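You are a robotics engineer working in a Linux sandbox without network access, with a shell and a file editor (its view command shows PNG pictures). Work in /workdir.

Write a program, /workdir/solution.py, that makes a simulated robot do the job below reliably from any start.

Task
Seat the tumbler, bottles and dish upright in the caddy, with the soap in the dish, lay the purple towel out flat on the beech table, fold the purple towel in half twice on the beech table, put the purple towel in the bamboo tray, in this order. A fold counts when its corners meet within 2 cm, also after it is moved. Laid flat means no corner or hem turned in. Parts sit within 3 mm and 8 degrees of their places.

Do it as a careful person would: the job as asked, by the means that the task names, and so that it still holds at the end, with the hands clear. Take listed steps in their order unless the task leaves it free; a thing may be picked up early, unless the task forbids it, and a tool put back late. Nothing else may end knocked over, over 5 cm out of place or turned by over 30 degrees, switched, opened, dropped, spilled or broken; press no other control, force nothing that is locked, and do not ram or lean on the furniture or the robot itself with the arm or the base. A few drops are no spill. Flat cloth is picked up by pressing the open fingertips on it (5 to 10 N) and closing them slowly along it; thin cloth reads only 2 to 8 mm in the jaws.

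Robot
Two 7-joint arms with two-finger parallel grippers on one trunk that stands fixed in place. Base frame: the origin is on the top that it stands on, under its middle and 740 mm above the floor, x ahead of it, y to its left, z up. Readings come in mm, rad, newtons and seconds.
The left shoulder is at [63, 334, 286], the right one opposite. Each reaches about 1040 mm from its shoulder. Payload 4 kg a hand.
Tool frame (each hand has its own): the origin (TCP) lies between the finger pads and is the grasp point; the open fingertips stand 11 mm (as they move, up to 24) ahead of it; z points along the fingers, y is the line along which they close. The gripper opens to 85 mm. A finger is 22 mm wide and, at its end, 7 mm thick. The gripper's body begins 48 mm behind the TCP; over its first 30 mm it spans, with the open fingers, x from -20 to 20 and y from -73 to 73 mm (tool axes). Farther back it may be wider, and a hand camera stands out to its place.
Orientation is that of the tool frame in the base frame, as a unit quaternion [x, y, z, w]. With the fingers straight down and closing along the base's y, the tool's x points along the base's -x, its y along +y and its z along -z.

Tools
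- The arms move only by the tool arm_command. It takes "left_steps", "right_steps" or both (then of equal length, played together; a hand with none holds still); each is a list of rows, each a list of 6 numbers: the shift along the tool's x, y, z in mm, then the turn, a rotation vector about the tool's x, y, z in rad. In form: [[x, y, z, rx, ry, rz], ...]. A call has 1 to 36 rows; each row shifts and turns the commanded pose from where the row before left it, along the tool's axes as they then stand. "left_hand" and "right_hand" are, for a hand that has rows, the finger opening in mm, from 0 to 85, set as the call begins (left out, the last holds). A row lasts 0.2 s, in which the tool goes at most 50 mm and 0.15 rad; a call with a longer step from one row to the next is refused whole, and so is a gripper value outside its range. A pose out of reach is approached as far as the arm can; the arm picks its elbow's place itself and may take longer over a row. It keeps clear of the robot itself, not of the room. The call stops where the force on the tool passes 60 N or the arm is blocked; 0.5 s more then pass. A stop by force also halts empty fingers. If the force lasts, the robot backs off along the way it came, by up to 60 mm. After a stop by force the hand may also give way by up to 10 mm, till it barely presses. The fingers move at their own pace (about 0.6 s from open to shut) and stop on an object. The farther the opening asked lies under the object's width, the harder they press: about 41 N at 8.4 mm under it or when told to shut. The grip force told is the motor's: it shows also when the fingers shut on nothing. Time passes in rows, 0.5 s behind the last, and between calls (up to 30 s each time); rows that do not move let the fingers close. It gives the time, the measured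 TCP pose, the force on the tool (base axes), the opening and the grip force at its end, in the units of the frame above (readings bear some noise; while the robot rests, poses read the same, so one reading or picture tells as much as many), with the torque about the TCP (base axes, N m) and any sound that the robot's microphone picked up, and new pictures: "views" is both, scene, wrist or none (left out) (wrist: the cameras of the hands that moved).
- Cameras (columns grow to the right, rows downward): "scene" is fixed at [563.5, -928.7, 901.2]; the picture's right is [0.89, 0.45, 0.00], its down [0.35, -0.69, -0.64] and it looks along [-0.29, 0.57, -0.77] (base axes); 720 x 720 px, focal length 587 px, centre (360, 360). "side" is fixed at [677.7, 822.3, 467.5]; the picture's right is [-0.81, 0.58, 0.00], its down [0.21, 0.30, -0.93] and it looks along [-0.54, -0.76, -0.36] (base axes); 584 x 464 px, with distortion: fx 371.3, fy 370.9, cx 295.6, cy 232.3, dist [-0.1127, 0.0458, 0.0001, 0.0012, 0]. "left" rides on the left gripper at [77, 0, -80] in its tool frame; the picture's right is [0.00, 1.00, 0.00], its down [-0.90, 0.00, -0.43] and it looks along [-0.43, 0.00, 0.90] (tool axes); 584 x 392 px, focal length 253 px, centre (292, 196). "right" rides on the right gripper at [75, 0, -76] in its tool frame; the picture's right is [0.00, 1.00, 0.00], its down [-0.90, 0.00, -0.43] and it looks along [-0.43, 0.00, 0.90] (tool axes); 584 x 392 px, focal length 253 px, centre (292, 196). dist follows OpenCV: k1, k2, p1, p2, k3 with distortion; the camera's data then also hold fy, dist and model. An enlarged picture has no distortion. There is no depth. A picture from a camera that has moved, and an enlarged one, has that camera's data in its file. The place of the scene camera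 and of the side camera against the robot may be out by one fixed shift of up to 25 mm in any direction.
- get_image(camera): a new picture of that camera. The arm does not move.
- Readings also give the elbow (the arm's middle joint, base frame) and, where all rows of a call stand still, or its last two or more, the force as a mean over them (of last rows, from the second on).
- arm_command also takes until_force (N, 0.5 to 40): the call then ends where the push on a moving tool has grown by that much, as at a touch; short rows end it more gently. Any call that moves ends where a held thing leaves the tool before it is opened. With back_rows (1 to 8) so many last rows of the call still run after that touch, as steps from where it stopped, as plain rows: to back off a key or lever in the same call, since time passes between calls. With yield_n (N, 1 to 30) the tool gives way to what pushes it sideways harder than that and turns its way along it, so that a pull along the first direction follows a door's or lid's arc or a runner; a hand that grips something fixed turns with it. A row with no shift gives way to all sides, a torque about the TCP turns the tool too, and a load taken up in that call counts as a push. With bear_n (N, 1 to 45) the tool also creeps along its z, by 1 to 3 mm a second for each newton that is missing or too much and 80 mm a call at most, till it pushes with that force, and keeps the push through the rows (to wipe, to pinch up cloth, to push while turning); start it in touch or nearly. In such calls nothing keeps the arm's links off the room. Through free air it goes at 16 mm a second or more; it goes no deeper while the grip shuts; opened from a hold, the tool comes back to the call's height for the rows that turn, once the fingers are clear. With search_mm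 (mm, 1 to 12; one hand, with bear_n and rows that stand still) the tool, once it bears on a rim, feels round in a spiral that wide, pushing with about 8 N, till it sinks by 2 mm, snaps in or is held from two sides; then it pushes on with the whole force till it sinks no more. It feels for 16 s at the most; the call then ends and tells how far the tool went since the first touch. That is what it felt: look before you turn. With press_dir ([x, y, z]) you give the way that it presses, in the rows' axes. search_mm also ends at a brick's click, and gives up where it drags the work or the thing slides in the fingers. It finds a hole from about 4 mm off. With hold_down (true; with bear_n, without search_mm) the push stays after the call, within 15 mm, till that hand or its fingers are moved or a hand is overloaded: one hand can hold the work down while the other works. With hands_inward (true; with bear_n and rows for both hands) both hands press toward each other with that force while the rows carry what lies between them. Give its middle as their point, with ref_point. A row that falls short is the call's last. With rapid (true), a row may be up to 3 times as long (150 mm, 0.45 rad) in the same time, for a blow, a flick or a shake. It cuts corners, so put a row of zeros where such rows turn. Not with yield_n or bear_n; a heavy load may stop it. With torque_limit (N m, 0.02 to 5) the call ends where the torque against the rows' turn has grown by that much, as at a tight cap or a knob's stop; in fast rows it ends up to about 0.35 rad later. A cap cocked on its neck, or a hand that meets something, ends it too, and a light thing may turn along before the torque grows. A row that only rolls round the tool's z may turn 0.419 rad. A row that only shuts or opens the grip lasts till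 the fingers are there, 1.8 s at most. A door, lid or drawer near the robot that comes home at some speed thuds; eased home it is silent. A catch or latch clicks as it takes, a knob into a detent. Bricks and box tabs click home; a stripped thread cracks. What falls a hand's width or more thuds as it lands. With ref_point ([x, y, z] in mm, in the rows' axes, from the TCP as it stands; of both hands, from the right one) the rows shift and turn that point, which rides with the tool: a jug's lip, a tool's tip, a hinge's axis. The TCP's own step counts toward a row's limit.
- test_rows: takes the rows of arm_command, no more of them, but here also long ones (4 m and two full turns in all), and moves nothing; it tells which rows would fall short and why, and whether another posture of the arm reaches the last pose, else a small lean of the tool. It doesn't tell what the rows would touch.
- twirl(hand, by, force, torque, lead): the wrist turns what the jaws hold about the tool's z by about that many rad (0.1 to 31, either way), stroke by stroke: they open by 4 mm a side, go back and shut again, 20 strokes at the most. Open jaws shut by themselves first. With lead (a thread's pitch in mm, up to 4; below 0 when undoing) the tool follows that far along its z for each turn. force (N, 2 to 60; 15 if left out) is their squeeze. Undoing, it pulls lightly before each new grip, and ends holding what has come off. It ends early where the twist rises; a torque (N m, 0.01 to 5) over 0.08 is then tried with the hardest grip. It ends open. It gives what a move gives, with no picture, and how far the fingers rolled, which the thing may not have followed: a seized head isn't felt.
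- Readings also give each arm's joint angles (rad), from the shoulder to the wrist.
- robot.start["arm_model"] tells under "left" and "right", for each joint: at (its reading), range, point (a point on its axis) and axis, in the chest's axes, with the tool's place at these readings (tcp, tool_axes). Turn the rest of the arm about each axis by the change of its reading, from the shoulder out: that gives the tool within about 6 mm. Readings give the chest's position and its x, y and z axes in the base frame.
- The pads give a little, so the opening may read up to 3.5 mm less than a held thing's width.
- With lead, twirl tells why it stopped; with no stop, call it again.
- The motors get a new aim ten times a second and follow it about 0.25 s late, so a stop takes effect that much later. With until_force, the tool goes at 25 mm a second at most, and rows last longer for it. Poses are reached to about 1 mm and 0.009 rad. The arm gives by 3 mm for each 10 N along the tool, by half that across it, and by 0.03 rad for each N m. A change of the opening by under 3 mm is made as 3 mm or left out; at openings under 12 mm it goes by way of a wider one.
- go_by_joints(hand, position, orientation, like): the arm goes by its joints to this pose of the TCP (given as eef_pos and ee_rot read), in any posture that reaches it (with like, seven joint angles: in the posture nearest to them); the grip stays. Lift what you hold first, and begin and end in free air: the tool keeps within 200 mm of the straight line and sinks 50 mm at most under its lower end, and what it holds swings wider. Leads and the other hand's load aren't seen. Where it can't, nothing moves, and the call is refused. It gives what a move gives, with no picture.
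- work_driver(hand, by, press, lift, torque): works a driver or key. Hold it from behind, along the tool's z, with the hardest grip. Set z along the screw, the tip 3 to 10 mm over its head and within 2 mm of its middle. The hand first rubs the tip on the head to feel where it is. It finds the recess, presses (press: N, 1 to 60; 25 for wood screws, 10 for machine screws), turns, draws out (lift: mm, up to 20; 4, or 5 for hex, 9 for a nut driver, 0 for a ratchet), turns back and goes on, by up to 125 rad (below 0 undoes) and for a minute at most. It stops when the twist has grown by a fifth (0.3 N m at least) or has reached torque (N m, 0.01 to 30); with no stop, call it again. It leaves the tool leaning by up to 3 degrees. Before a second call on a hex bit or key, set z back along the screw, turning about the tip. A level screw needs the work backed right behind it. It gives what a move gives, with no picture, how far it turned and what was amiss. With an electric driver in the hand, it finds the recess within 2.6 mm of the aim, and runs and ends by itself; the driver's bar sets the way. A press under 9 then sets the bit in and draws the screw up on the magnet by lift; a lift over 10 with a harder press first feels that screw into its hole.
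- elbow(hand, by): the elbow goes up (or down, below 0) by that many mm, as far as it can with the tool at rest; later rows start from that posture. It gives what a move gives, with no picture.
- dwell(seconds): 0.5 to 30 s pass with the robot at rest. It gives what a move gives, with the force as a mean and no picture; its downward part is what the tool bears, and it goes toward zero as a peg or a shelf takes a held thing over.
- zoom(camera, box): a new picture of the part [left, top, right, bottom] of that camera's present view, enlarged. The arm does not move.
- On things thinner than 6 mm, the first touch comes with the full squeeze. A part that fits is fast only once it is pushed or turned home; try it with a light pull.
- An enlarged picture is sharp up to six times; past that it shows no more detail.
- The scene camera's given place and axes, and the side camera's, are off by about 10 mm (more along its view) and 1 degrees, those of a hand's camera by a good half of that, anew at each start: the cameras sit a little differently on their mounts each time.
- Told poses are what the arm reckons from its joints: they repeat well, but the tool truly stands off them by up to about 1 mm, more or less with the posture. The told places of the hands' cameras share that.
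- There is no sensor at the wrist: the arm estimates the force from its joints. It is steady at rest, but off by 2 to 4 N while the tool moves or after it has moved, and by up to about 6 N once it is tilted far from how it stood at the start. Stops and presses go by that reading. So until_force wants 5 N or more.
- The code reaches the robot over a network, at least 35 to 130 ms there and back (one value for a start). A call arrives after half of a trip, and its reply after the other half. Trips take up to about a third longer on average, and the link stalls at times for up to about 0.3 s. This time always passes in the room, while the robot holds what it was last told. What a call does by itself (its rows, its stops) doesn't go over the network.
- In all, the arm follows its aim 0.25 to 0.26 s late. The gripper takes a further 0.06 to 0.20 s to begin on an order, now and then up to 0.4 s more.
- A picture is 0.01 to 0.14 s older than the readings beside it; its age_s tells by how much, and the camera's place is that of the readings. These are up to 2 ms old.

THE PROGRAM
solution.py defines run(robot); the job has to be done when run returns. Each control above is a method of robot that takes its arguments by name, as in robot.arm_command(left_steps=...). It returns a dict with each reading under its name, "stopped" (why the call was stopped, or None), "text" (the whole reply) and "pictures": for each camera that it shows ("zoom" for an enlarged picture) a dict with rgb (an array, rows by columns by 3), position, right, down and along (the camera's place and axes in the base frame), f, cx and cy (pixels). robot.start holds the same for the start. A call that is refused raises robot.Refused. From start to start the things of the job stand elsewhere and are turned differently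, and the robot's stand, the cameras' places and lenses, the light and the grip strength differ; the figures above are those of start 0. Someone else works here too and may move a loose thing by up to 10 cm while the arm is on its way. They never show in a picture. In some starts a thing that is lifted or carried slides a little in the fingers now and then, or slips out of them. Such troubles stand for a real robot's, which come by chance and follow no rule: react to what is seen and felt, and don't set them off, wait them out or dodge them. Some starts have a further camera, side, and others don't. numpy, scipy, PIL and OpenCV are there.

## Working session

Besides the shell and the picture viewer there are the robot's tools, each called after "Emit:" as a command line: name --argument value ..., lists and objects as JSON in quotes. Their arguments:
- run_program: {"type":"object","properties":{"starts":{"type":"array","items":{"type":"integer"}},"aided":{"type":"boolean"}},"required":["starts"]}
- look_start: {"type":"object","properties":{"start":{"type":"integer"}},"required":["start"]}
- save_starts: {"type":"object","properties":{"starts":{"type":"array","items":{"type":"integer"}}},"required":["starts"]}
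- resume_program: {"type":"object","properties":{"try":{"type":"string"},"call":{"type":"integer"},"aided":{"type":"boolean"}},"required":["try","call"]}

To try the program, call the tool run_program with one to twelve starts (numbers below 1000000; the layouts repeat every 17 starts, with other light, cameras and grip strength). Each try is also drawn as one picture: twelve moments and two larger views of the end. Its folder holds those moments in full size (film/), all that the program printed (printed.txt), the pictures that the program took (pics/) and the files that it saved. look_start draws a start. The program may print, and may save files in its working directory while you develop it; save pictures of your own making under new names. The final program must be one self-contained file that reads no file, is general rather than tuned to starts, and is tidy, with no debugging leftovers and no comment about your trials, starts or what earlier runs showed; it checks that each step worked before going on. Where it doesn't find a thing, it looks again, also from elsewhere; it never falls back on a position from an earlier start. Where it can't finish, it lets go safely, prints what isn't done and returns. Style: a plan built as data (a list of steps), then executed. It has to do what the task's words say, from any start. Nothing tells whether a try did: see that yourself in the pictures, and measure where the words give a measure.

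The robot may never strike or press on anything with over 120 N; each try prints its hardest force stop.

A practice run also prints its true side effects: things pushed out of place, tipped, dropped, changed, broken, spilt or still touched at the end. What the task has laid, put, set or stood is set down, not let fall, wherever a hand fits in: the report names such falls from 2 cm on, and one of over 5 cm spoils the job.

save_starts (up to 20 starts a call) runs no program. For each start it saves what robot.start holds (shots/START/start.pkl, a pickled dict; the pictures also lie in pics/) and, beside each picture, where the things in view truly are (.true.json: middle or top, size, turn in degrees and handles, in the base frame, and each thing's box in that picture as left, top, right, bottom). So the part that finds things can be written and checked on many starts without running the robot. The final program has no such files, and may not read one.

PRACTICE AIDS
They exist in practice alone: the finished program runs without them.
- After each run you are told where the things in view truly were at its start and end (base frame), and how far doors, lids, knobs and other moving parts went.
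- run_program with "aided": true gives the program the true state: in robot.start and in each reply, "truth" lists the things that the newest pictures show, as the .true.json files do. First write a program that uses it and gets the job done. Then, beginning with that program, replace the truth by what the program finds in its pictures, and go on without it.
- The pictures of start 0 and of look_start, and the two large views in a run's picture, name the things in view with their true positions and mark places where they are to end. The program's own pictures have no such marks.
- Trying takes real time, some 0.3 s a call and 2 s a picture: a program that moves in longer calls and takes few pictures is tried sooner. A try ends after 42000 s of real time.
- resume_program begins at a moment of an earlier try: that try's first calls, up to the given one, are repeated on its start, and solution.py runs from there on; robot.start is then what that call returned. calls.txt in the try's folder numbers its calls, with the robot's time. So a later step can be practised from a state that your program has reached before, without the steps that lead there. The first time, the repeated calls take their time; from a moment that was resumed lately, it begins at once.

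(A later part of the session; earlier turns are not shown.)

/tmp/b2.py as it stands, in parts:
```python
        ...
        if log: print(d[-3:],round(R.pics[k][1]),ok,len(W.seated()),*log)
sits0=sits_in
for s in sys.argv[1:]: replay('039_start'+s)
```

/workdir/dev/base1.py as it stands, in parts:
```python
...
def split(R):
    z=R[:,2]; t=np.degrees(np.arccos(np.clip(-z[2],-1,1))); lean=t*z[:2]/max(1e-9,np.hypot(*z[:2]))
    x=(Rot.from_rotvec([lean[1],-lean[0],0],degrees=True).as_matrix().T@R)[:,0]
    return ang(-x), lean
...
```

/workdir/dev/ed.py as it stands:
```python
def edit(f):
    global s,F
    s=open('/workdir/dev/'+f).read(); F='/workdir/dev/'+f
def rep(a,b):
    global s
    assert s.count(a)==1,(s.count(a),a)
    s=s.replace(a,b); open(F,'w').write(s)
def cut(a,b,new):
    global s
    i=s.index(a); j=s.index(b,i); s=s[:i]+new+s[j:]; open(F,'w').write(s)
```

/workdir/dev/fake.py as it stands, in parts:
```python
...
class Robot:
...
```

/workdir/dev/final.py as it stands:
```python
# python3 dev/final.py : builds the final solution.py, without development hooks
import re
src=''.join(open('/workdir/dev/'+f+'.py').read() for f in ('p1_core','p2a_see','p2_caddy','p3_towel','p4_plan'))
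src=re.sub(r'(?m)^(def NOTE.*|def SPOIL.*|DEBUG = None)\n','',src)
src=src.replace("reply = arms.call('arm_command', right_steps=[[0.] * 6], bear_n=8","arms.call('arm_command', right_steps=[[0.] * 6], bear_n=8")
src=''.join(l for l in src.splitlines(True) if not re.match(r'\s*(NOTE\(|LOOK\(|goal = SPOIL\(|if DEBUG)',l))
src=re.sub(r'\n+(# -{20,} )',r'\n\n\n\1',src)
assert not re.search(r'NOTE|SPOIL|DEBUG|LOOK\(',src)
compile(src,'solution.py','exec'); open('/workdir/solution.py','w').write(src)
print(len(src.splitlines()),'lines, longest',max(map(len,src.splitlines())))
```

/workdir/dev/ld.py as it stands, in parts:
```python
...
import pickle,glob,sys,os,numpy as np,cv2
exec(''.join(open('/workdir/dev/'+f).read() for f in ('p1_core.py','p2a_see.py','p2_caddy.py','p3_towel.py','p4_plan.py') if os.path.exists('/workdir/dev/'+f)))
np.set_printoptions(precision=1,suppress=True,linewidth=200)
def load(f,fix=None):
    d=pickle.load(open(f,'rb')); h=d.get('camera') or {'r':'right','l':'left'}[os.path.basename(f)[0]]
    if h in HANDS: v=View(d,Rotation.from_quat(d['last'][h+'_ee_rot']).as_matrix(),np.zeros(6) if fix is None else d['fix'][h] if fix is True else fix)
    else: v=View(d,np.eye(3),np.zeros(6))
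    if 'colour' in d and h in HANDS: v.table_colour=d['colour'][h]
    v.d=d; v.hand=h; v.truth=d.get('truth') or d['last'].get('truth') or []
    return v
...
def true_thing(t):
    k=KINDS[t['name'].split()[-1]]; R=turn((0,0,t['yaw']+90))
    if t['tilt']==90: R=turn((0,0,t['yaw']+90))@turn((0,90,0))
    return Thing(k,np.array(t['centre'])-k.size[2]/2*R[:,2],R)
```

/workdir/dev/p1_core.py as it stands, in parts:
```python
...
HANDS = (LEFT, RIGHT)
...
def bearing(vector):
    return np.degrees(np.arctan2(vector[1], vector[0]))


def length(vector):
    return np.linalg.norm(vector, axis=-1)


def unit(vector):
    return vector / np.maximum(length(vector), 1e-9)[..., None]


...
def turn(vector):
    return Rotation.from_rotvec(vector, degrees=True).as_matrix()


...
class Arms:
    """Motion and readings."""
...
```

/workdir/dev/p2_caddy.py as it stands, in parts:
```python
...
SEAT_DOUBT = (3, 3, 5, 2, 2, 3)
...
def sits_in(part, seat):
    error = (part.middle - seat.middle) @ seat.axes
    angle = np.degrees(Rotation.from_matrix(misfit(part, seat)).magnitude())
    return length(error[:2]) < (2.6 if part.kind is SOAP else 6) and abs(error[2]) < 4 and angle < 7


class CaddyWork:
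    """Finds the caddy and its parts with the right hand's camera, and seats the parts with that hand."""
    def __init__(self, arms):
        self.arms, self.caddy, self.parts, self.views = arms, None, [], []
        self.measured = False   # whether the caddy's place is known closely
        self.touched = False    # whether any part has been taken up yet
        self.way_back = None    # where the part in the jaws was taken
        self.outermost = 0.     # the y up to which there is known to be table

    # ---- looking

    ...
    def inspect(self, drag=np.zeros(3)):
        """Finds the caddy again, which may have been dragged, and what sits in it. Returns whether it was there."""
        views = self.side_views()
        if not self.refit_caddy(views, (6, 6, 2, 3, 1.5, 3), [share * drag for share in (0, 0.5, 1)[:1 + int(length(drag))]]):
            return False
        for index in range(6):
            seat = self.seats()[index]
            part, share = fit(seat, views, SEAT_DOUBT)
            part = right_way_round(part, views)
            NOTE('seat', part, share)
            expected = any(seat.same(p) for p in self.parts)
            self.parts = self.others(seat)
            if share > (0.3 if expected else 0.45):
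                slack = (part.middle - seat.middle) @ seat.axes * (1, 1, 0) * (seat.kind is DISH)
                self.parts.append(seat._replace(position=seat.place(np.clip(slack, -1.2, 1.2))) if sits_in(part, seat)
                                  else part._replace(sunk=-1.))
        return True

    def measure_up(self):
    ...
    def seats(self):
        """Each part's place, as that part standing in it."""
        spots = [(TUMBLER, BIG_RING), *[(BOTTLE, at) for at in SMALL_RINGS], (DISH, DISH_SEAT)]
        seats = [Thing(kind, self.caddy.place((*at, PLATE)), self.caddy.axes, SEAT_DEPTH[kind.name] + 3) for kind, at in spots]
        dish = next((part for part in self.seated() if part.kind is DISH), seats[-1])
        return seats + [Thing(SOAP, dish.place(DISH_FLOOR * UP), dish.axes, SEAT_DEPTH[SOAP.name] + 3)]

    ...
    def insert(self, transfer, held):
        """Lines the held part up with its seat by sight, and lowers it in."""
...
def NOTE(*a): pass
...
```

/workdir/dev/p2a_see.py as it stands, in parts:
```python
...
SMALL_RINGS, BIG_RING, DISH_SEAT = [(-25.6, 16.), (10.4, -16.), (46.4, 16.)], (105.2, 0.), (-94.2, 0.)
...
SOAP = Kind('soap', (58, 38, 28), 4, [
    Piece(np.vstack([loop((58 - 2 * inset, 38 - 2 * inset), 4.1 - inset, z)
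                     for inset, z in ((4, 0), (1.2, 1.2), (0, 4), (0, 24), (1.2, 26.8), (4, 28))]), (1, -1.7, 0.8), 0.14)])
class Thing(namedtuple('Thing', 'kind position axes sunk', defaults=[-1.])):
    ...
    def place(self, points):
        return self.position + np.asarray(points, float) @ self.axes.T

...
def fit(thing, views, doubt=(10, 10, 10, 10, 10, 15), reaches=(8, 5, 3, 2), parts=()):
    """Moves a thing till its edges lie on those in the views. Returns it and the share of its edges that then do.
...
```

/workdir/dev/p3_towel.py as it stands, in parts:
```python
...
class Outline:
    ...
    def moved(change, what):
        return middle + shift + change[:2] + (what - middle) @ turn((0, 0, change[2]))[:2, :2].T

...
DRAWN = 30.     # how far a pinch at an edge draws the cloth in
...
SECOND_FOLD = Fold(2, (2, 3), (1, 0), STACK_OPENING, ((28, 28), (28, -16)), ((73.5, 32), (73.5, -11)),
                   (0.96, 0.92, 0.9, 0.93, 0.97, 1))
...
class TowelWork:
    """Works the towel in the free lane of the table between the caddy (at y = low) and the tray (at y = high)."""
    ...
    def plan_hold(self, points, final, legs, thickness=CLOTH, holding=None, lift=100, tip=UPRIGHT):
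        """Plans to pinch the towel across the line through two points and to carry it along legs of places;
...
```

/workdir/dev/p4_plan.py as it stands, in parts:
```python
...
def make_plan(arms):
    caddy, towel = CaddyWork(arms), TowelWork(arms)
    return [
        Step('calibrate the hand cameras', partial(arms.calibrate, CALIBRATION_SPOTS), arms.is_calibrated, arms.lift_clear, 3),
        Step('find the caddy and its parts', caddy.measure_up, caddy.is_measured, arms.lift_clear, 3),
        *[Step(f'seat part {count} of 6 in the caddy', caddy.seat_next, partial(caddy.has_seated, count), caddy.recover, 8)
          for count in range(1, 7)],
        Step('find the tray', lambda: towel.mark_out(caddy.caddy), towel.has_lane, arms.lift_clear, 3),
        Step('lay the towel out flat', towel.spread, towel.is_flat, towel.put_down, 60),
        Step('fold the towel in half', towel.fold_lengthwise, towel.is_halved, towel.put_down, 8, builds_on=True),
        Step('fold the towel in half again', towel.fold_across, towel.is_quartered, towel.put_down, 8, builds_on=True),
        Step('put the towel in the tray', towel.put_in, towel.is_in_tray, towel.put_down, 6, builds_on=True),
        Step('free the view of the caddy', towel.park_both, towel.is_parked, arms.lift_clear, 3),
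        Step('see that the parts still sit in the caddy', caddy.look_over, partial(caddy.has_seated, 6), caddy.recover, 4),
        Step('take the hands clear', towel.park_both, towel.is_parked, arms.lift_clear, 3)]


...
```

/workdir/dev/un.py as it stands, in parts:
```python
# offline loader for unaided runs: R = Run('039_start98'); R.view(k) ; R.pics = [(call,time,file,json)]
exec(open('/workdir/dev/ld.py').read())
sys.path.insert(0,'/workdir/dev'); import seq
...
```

```bash
cd /workdir; ls runs/040_start48/*.pkl | sed 's/.*\///; s/^[0-9]*_//' | sort | uniq -c; cat > /tmp/b6.py <<'E'
exec(open('/workdir/dev/ld.py').read())
class A: pass
out=[]
for s in sys.argv[2:]:
    fs=sorted(glob.glob(f'/workdir/runs/040_start{s}/*side_views*.pkl'),key=lambda f:int(os.path.basename(f).split('_')[0]))
    n=0
    for a,b in list(zip(fs[::2],fs[1::2]))[:16]:
        vs=[load(f,True) for f in (a,b)]
        T={t['name'].split()[-1]:t for v in vs for t in v.truth}
        if not all(k in T for k in ('soap','dish','caddy')) or length(np.subtract(T['soap']['centre'],T['dish']['centre']))>15: continue
        W=CaddyWork(A()); W.caddy=true_thing(dict(T['caddy'],tilt=0)); W.side_views=lambda: vs
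        if length(W.caddy.place((*DISH_SEAT,20))-T['dish']['centre'])>50: W.caddy=W.caddy.moved(0,turn((0,0,180)),W.caddy.middle)
        W.parts=[]; W.inspect(); W.parts=[p for p in W.parts if p.seated]; W.inspect()
        seat=W.seats()[5]; ds=W.seats()[4]
        true=(np.subtract(T['soap']['centre'],T['dish']['centre']))@seat.axes
        dish,_=fit(ds,vs,SEAT_DOUBT); soap,_=fit(seat,vs,SEAT_DOUBT)
        e0=(soap.middle-seat.middle)@seat.axes
        e1=(soap.middle-dish.middle)@seat.axes
        D=(3,3,0.2,0.2,0.2,3)
        dish2,_=fit(ds,vs,D); soap2,_=fit(seat,vs,D); e2=(soap2.middle-dish2.middle)@seat.axes
        e3=(soap2.middle-seat.middle)@seat.axes
        out.append((s,true[:2],e0[:2],e1[:2],e2[:2],e3[:2]))
pickle.dump(out,open(sys.argv[1],'wb'))
E
(python3 /tmp/b6.py /tmp/s1.pkl 48 46 47 49 53 54 55 & python3 /tmp/b6.py /tmp/s2.pkl 102 45 50 51 52; wait); python3 - <<'E'
import pickle,numpy as np
np.set_printoptions(precision=1,suppress=True,linewidth=200)
o=pickle.load(open('/tmp/s1.pkl','rb'))+pickle.load(open('/tmp/s2.pkl','rb'))
for s in dict.fromkeys(r[0] for r in o):
    a=np.array([r[1:] for r in o if r[0]==s]); print(s,len(a),'true',a[:,0].mean(0),'err',*[(a[:,k]-a[:,0]).mean(0) for k in range(1,5)])
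a=np.array([r[1:] for r in o])
print([np.sqrt((((a[:,k]-a[:,0])**2).sum(1)).mean()).round(2) for k in range(1,5)])
for r in o:
    if r[0]=='48': print(*r[1:])
E
```

```text
      3 NOTE_scene.pkl
      8 act_calibrate.pkl
     22 insert_hand_view.pkl
     64 look_at_view_from.pkl
      2 measure_up_close_view.pkl
      4 measure_up_survey.pkl
     30 pick_hand_view.pkl
     12 recover_survey.pkl
     50 side_views_view_from.pkl
48 15 true [-1.9  1.2] err [0.4 0.5] [0.4 0.5] [0.4 0.7] [0.2 0.6]
46 1 true [-1.  -0.1] err [-0.2 -1.4] [1.2 0.3] [0.6 0.4] [-0.  -1.3]
47 1 true [ 1. -1.] err [ 0.3 -0.1] [-0.6  0.6] [-0.7  0.6] [ 0.6 -0. ]
49 1 true [-1.1  0.9] err [-0.6 -1.7] [ 1.3 -0.4] [ 1.  -0.3] [ 0.  -1.8]
53 1 true [ 1.1 -0.9] err [-1.9 -0.7] [ 0.5 -0.1] [ 0.1 -0.3] [-2.2 -0.8]
54 1 true [-0.8 -0.7] err [-2.3 -0.9] [-0.7  1. ] [-0.9  0.8] [-3.4 -0.7]
55 1 true [ 0.1 -1. ] err [0.2 0.7] [0.1 0.6] [-0.1  0.5] [0.1 0.7]
102 5 true [-0.3 -1. ] err [ 0.6 -0.1] [0.9 0. ] [-0.1  1.4] [-0.9  1. ]
45 5 true [-0.3 -1.7] err [1.1 0.8] [1.  1.3] [0.9 1. ] [0.4 0.6]
50 7 true [-2.   0.3] err [ 0.5 -0.7] [ 0.7 -0.7] [ 0.2 -0.3] [ 0.1 -0.4]
51 5 true [-0.3 -1. ] err [ 1.5 -0.1] [1.6 0.2] [-0.   1.7] [-0.8  1.2]
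52 5 true [0.  0.9] err [ 0.5 -0.7] [ 1.1 -0.6] [ 0.7 -0.5] [ 0.  -0.5]
[np.float64(1.31), np.float64(1.31), np.float64(1.14), np.float64(1.23)]
[-1.9  1.1] [-0.8 -0. ] [-0.8 -0. ] [-1.6  0.7] [-1.8  0.5]
[-1.9  1.1] [-0.8  0.4] [-0.8  0.4] [-1.9  0.7] [-1.8  0.7]
[-1.9  1.1] [-0.3  0.2] [-0.3  0.2] [-1.4  0.8] [-1.3  0.7]
[-1.7  0.6] [-2.3  1.8] [-2.3  1.8] [-2.   1.8] [-2.   1.6]
[-1.7  0.8] [-0.5  0.4] [-0.5  0.4] [-1.6  1.8] [-1.7  1.7]
[-1.7  0.7] [-2.2  2. ] [-2.2  2. ] [-1.4  1.9] [-1.8  1.8]
[-1.7  0.7] [-2.2  2.2] [-2.2  2.2] [-1.5  1.9] [-1.7  1.8]
[-1.7  0.8] [-1.6  1.7] [-1.6  1.7] [-1.1  1.4] [-1.1  1.4]
[-1.7  0.8] [-1.3  1.9] [-1.3  1.9] [-1.   1.5] [-0.6  1.5]
[-1.7  0.7] [-1.7  1.8] [-1.7  1.8] [-0.9  1.5] [-1.   1.3]
[-1.7  0.7] [-1.7  2.3] [-1.4  2.3] [-1.   1.8] [-1.   1.7]
[-2.5  3. ] [-0.4  3.4] [-0.4  3.4] [-1.7  4.1] [-1.7  4. ]
[-2.6  1.8] [-3.   2.2] [-3.   2.2] [-2.4  2.4] [-3.1  2.3]
[-2.6  1.9] [-3.2  2.3] [-3.2  2.3] [-2.7  2.4] [-3.   2.2]
[-1.6  1.8] [-0.5  2.2] [-0.5  2.2] [-1.2  3.2] [-1.5  3.1]
```

```bash
cd /workdir; python3 - <<'E'
exec(open('/workdir/dev/ed.py').read())
edit('p2_caddy.py')
rep("return length(error[:2]) < (2.6 if part.kind is SOAP else 6) and abs(error[2]) < 4 and angle < 7","return length(error[:2]) < 6 and abs(error[2]) < 4 and angle < 7")
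rep("""        self.outermost = 0.     # the y up to which there is known to be table
""","""        self.outermost = 0.     # the y up to which there is known to be table
        self.soap_leeway = 2.3  # grows with each look, so that the scatter of the fits does not undo good work
""")
rep("""                self.parts.append(seat._replace(position=seat.place(np.clip(slack, -1.2, 1.2))) if sits_in(part, seat)
                                  else part._replace(sunk=-1.))
        return True
""","""                in_place = sits_in(part, seat) and (seat.kind is not SOAP or self.soap_is_centred(views))
                self.parts.append(seat._replace(position=seat.place(np.clip(slack, -1.2, 1.2))) if in_place
                                  else part._replace(sunk=-1.))
        return True

    def soap_is_centred(self, views):
        \"\"\"The dish leaves the soap some play. Both are fitted level in their seats, so that the errors cancel.\"\"\"
        dish, soap = (fit(seat, views, (3, 3, 0.2, 0.2, 0.2, 3))[0] for seat in self.seats()[4:])
        self.soap_leeway = min(self.soap_leeway + 0.3, 4.)
        NOTE('centred', ((soap.middle - dish.middle) @ dish.axes)[:2], self.soap_leeway)
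        return length(((soap.middle - dish.middle) @ dish.axes)[:2]) < self.soap_leeway
""")
edit('p4_plan.py')
rep("caddy.recover, 8)","caddy.recover, 12)")
E
cat >> /tmp/b2.py <<'E'
E
sed -i 's/^sits0=sits_in/sits0=sits_in\ndef NOTE(*a):\n    if a[0]=="centred": print("   centred",a[1],round(length(a[1]),1),round(a[2],1))/' /tmp/b2.py
(python3 /tmp/b2.py 99 101 97 98 > /tmp/o1.txt 2>&1 &  python3 /tmp/b2.py 103 104 105 106 107 108 > /tmp/o2.txt 2>&1; wait); cat /tmp/o1.txt /tmp/o2.txt | grep -A1 centred | grep -v '^--' | paste - - | awk '{$1=$1};1' | cut -c1-130
```

```text
centred [-2.5 0.5] 2.6 2.6 t99 142 True 2 dish [-0.5 -1.1 1.1] a0.9 soap [-1.4 -0.5 1.8] a0.8
centred [-2.1 0.1] 2.1 2.9 t99 170 True 3 dish [-0.3 -1.1 0.6] a0.4 soap [-1.5 -0.5 1.3] a0.5
centred [-2.3 -0.1] 2.3 3.2 t99 198 True 4 dish [-0.4 -1.1 1. ] a1.0 soap [-1.3 -0.9 1.7] a0.6
centred [-2.1 0.9] 2.3 3.5 t99 225 True 5 dish [-0.6 0.1 1.1] a2.2 soap [-2.8 0.9 -0.5] a0.7
centred [-2.4 0.8] 2.6 3.8 t99 316 True 3 dish [ 0.1 -0.3 1.7] a1.5 soap [-3.6 1.2 -0.6] a0.9
centred [-2.5 0.9] 2.7 4.0 t99 344 True 3 dish [ 0.2 -0.4 1.7] a1.7 soap [-3.4 1.2 -0.7] a0.8
centred [-0.3 -0.4] 0.5 4.0 t99 395 True 2 dish [-0.7 0.8 0.9] a1.6 soap [-1.3 0.2 -1.2] a1.2
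centred [-0. 0.5] 0.5 4.0 t99 426 True 3 dish [-0.9 0.8 0.6] a0.8 soap [-1.2 1.3 -1.2] a1.0
centred [-0.1 0.2] 0.2 4.0 t99 457 True 4 dish [-1. 0.9 0.5] a1.3 soap [-1.1 1. -1.2] a1.4
centred [0. 0.] 0.1 4.0 t99 487 True 5 dish [-1. 1.7 1. ] a1.8 soap [-1.1 1.4 -1.3] a0.8
centred [0. 0.8] 0.8 4.0 t99 515 True 6 dish [-0.8 1.7 1. ] a2.4 soap [-0.9 1.5 -0.6] a1.4
centred [0.5 2.9] 2.9 4.0 t99 814 True 6 dish [ 0.6 -0. 3.3] a2.2 soap [-0.1 1.1 1.4] a1.1
centred [ 0.4 -0.3] 0.6 4.0 t99 820 True 6 dish [-1. 2.5 -0.7] a2.0 soap [-0.6 2. -2. ] a0.9
centred [ 4.6 -2. ] 5.0 2.6 101 142 True 1 dish [-1. -0.8 0.5] a0.7 soap [ 5.2 -1.8 1.5] a0.6
centred [-1.8 -0.4] 1.8 2.9 101 171 True 2 dish [-0.9 -1. 1.2] a1.3 soap [-0.8 -0.5 1.9] a0.4
centred [-1.3 -0.6] 1.4 3.2 101 200 True 3 dish [-0.8 -0.9 0.7] a0.6 soap [-0.9 -0.6 1.2] a0.2
centred [-1. -0.4] 1.1 3.5 101 230 True 4 dish [-1. -0.7 0. ] a0.3 soap [-0.7 -0.4 0.8] a0.2
centred [-0.9 -0.5] 1.0 3.8 101 261 True 5 dish [-1.2 -0.7 -0.3] a0.5 soap [-0.5 -0.6 0.7] a0.3
centred [-1. -0.7] 1.2 4.0 101 291 True 6 dish [-1. -0.6 -0.3] a1.0 soap [-0.5 -0.8 0.8] a0.5
centred [-0.8 0.7] 1.1 4.0 101 602 True 6 dish [ 0.5 -0.7 2.7] a2.0 soap [-1.1 0. 1.7] a0.2
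centred [-0.9 -0.9] 1.3 4.0 101 609 True 6 dish [-0.6 0.2 -0.8] a0.8 soap [-0.8 -0.9 -0.4] a0.4
centred [ 0.5 -0.3] 0.5 2.6 t97 526 True 6 dish [-1. -1.5 0.8] a1.1 soap [0.7 0.2 1.2] a0.5
centred [ 0.3 -0.4] 0.5 2.9 t97 836 True 6 dish [-0.9 -1.3 0.4] a1.2 soap [0.6 0.1 0.9] a0.6
centred [0.8 0.6] 1.0 2.6 t98 293 True 6 dish [ 1. -1.2 -0.5] a1.9 soap [0.8 0.8 0. ] a0.9
centred [0.4 1.5] 1.6 2.6 103 125 True 2 dish [-0.8 -0.3 1.1] a1.1 soap [1. 1. 1.3] a0.2
centred [0.6 2.2] 2.3 2.9 103 164 True 3 dish [-1.6 -0.5 0.3] a1.2 soap [1.6 1.1 2. ] a0.5
centred [0.7 1.7] 1.9 3.2 103 194 True 4 dish [-1.6 -0.5 0.5] a1.0 soap [1.5 1.2 2. ] a0.5
centred [0.8 1.5] 1.6 3.5 103 225 True 5 dish [-1.2 -0.7 0.8] a0.8 soap [1.1 1.1 1.2] a0.5
centred [0.8 1.1] 1.4 3.8 103 271 True 6 dish [-1.3 -0.9 1. ] a1.4 soap [0.7 0.8 0.8] a0.6
centred [0.6 1.3] 1.4 4.0 103 593 True 6 dish [-1.1 -0.2 1.2] a1.6 soap [1. 0.6 1.5] a0.6
centred [-1. -0.3] 1.1 2.6 104 235 True 6 dish [-0.5 -1.3 0.2] a1.0 soap [-0.6 0.4 1.3] a0.6
centred [-1.1 0.6] 1.2 2.6 105 244 True 6 dish [-0.8 1.4 0. ] a1.4 soap [-0.8 0.4 0.8] a0.3
centred [-1.1 0.3] 1.2 2.9 105 1266 True 6 dish [-1. 1.3 -0.5] a1.4 soap [-0.8 0.3 0.4] a0.1
centred [-0.1 0.7] 0.7 2.6 106 226 True 6 dish [-1. -1.3 0.5] a0.9 soap [0.1 1. 0.8] a0.4
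centred [-0. 0.2] 0.2 2.6 107 234 True 6 dish [-1.1 -1.2 0. ] a1.7 soap [-0.3 0.2 -0.7] a0.3
centred [ 0.5 -0.2] 0.5 2.9 107 843 True 6 dish [-0.7 -0.6 2.2] a1.1 soap [0.2 0.5 2.2] a0.2
centred [0. 0.4] 0.4 3.2 107 849 True 6 dish [-1.1 -1.1 -1.1] a1.7 soap [0.4 0.9 0.4] a0.4
centred [-0.5 0.5] 0.7 2.6 108 325 True 6 dish [-1. -1.3 0. ] a1.3 soap [-0. 0.5 1. ] a0.6
centred [-0.8 0.3] 0.8 2.9 108 652 True 6 dish [-0.9 -1.3 0.1] a1.1 soap [-0.6 0.3 0.5] a0.6
```

```bash
cd /workdir; python3 dev/final.py; cp solution.py dev/old/final_b.py
cd /tmp/dry; (timeout 560 python3 t3f.py 0 3 7 9 > o1.txt 2>&1 & timeout 560 python3 t3f.py 11 14 16 4 > o2.txt 2>&1; wait); cat o1.txt o2.txt | grep -vE "^[0-9]+ s, done" | cut -c1-140; cd /workdir; python3 -m pyflakes solution.py 2>&1 | head; diff dev/old/final_a.py solution.py
```

```text
2129 lines, longest 132
== 0
The job is done.
0 calls
== 3
The job is done.
0 calls
== 7
The job is done.
0 calls
== 9
The job is done.
0 calls
== 11
The job is done.
0 calls
== 14
The job is done.
0 calls
== 16
The job is done.
0 calls
== 4
  ELBOW right (-131, [114.0, -213.0, 484.0]) ['take', 'arm_command']
The job is done.
0 calls
python3.13: No module named pyflakes
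647a648,656
> def hulls(mask):
>     """A mask with the convex hull of each of its clusters filled in, as glare splits a glossy thing into strips."""
>     labels, _ = ndimage.label(ndimage.binary_dilation(mask, iterations=7))
>     filled = np.zeros(mask.shape, np.uint8)
>     for label in np.unique(labels[mask]):
>         cv2.fillConvexPoly(filled, cv2.convexHull(cv2.findNonZero(np.uint8(mask & (labels == label)))), 1)
>     return filled > 0
> 
> 
651c660
<     teal = green - red > 0.5
---
>     teal = hulls(ndimage.binary_opening(green - red > 0.5))
663,664c672,674
< def patches(views, masks, height, least):
<     """The middles and long ways of the patches at a height that fall within the mask in each view that shows them."""
---
> def patches(views, masks, height, least, spare):
>     """The middles and long ways of the patches at a height that fall within the mask in two views or more,
>     and in all but `spare` of the views that show them."""
669c679
<     labels, _ = ndimage.label((shown.sum(axis=0) > 1) & np.all(within | ~shown, axis=0))
---
>     labels, _ = ndimage.label(np.sum(within & shown, axis=0) >= np.maximum(shown.sum(axis=0) - spare, 2))
694c704
< def find_parts(views, rises, kind=None):
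---
> def find_parts(views, rises, kind=None, spare=0):
698c708
<         for middle, yaw in patches(views, [mask[sort.name] for mask in masks], height + rise, least):
---
>         for middle, yaw in patches(views, [mask[sort.name] for mask in masks], height + rise, least, spare):
797c807
<     return length(error[:2]) < (2.6 if part.kind is SOAP else 6) and abs(error[2]) < 4 and angle < 7
---
>     return length(error[:2]) < 6 and abs(error[2]) < 4 and angle < 7
808a819
>         self.soap_leeway = 2.3  # grows with each look, so that the scatter of the fits does not undo good work
852c863
<         for spots in SURVEY_SPOTS:
---
>         for spare, spots in enumerate(SURVEY_SPOTS):
857c868
<             found += find_parts(self.views, (0, 18, 34) if self.touched else (0,))
---
>             found += find_parts(self.views, (0, 18, 34) if self.touched else (0,), spare=spare)
894c905,906
<                 self.parts.append(seat._replace(position=seat.place(np.clip(slack, -1.2, 1.2))) if sits_in(part, seat)
---
>                 in_place = sits_in(part, seat) and (seat.kind is not SOAP or self.soap_is_centred(views))
>                 self.parts.append(seat._replace(position=seat.place(np.clip(slack, -1.2, 1.2))) if in_place
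897a910,915
>     def soap_is_centred(self, views):
>         """The dish leaves the soap some play. Both are fitted level in their seats, so that the errors cancel."""
>         dish, soap = (fit(seat, views, (3, 3, 0.2, 0.2, 0.2, 3))[0] for seat in self.seats()[4:])
>         self.soap_leeway = min(self.soap_leeway + 0.3, 4.)
>         return length(((soap.middle - dish.middle) @ dish.axes)[:2]) < self.soap_leeway
> 
1379,1380c1397,1399
<     def is_oblong(self, sizes, slack):
<         """Whether the outline is a rectangle of these sizes, the first along x, with all its corners out."""
---
>     def is_oblong(self, sizes, leeway, slack):
>         """Whether the outline is a rectangle of these sizes, the first along x, with all its corners out.
>         The slack counts twice for nicks in the rim, since a pinch may leave a lasting one."""
1386,1387c1405,1407
<         return max(np.abs(length(sides) - np.tile(sizes, 2)).max(), strays.max(), *(-self.depth(c) - 2 for c in corners),
<                    np.ptp(length(corners[:2] - corners[2:])) / 2.5) < slack
---
>         warp = max(np.abs(length(sides) - np.tile(sizes, 2)).max(), np.ptp(length(corners[:2] - corners[2:])) / 2.5)
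>         nick = max(strays.max(), *(-self.depth(corner) - 2 for corner in corners))
>         return warp < leeway + slack and nick < leeway + 2 * slack
1461c1481
< FIRST_FOLD = Fold(1, (1, 2), (0, 3), 60, ((24.5, 16), (24.5, -16)), ((64, 2), (62, -19)),
---
> FIRST_FOLD = Fold(1, (1, 2), (0, 3), 60, ((24.5, 16), (24.5, -16)), ((65, 2), (66, -19)),
1870c1890
<         self.slack += 0.2
---
>         self.slack = min(self.slack + 0.3, 4.)
1887c1907
<         return (outline.is_oblong((TOWEL_LONG, TOWEL_SHORT - 3), 7 + self.slack)
---
>         return (outline.is_oblong((TOWEL_LONG, TOWEL_SHORT - 3), 7, self.slack)
1908a1929,1930
>         if fold.layers > 1:     # a thick pinch has gathered a longer hem
>             goals[1] -= np.clip(4 * (arms.opening(LEFT) - 9), 0, 14) * way
1939c1961
<         return (outline.is_oblong(HALVED, 16 + self.slack) and outline.points[:, 1].max() < self.high - 28
---
>         return (outline.is_oblong(HALVED, 16, self.slack) and outline.points[:, 1].max() < self.high - 28
1946c1968,1969
<         self.fold_over(SECOND_FOLD)
---
>         inset = np.array([(0, 0), (0, np.clip(self.corners[3][:-1, 1].max(), 0, 12))])     # to catch both layers well
>         self.fold_over(SECOND_FOLD._replace(grips=SECOND_FOLD.grips - inset, aims=SECOND_FOLD.aims - inset))
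1953c1976
<         return self.overhang < CORNERS_APART - 3 and self.outline(3 * CLOTH).is_oblong(QUARTERED, 17 + self.slack)
---
>         return self.overhang < CORNERS_APART - 3 and self.outline(3 * CLOTH).is_oblong(QUARTERED, 17, self.slack)
2049c2072
< TIME_LIMIT = 1600.    # seconds
---
> TIME_LIMIT = 3000.    # seconds
2058c2081
<         *[Step(f'seat part {count} of 6 in the caddy', caddy.seat_next, partial(caddy.has_seated, count), caddy.recover, 8)
---
>         *[Step(f'seat part {count} of 6 in the caddy', caddy.seat_next, partial(caddy.has_seated, count), caddy.recover, 12)
2061c2084
<         Step('lay the towel out flat', towel.spread, towel.is_flat, towel.put_down, 30),
---
>         Step('lay the towel out flat', towel.spread, towel.is_flat, towel.put_down, 60),
```

```bash
cd /workdir; cat > /tmp/b7.py <<'E'
exec(open('/workdir/dev/ld.py').read())
sys.path.insert(0,'/workdir/dev'); import fake
for k in (0,4):
    r=fake.Robot(k); arms=Arms(r); W=TowelWork(arms)
    fy=-50 if k==0 else -175
    for inset in (0,4,8,12):
        fold=SECOND_FOLD; ins=np.array([(0,0),(0,inset)]); grips=fold.grips-ins; aims=fold.aims-ins
        q=np.array([[293,fy-150],[540,fy-150],[540,fy+150],[293,fy+150.]]); near,far=q[[fold.near,fold.far],:]; height=8
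        way,line=unit(np.mean(far-near,axis=0)),unit(far[1]-far[0])
        points,goals,drawn=near+np.dot(grips,(way,line)),far+np.dot(aims,(-way,line)),-DRAWN*way
        start,end=points.mean(axis=0),goals.mean(axis=0)+drawn
        crease,radius=(start+end)/2,length(end-start)/2
        arc=[(*(crease-share*radius*np.cos(angle)*way),share*radius*np.sin(angle)+rise) for angle,share,rise in zip(np.radians([30,60,90,120,150,180]),fold.fullness,np.linspace(2*height,34,6))]
        plan=W.plan_hold(points,bearing(line),(arc[:3],arc[3:]),height,lift=0,tip=5*way)
        print(k,inset,points.tolist(),[[(round(leg[h][-1].yaw),leg[h][-1].lean.round().tolist()) for h in HANDS] for leg in plan])
E
python3 /tmp/b7.py
```

```text
0 0 [[512.0, 72.0], [309.0, 72.0]] [[(180, [0.0, -5.0]), (180, [0.0, -5.0])], [(180, [0.0, 0.0]), (180, [0.0, 0.0])], [(180, [0.0, 0.0]), (180, [0.0, 0.0])]]
0 4 [[512.0, 72.0], [313.0, 72.0]] [[(180, [0.0, -5.0]), (180, [0.0, -5.0])], [(180, [0.0, 0.0]), (180, [0.0, 0.0])], [(180, [0.0, 0.0]), (180, [0.0, 0.0])]]
0 8 [[512.0, 72.0], [317.0, 72.0]] [[(180, [0.0, -5.0]), (180, [0.0, -5.0])], [(180, [0.0, 0.0]), (180, [0.0, 0.0])], [(180, [0.0, 0.0]), (180, [0.0, 0.0])]]
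0 12 [[512.0, 72.0], [321.0, 72.0]] [[(180, [0.0, -5.0]), (180, [0.0, -5.0])], [(180, [0.0, 0.0]), (180, [0.0, 0.0])], [(180, [0.0, 0.0]), (180, [0.0, 0.0])]]
4 0 [[512.0, -53.0], [309.0, -53.0]] [[(180, [0.0, -5.0]), (180, [0.0, -5.0])], [(180, [0.0, 0.0]), (180, [0.0, 0.0])], [(180, [0.0, 0.0]), (180, [0.0, 0.0])]]
4 4 [[512.0, -53.0], [313.0, -53.0]] [[(180, [0.0, -5.0]), (180, [0.0, -5.0])], [(180, [0.0, 0.0]), (180, [0.0, 0.0])], [(180, [0.0, 0.0]), (180, [0.0, 0.0])]]
4 8 [[512.0, -53.0], [317.0, -53.0]] [[(180, [0.0, -5.0]), (180, [0.0, -5.0])], [(180, [0.0, 0.0]), (180, [0.0, 0.0])], [(180, [0.0, 0.0]), (180, [0.0, 0.0])]]
4 12 [[512.0, -53.0], [321.0, -53.0]] [[(180, [0.0, -5.0]), (180, [0.0, -5.0])], [(180, [0.0, 0.0]), (180, [0.0, 0.0])], [(180, [0.0, 0.0]), (180, [0.0, 0.0])]]
```

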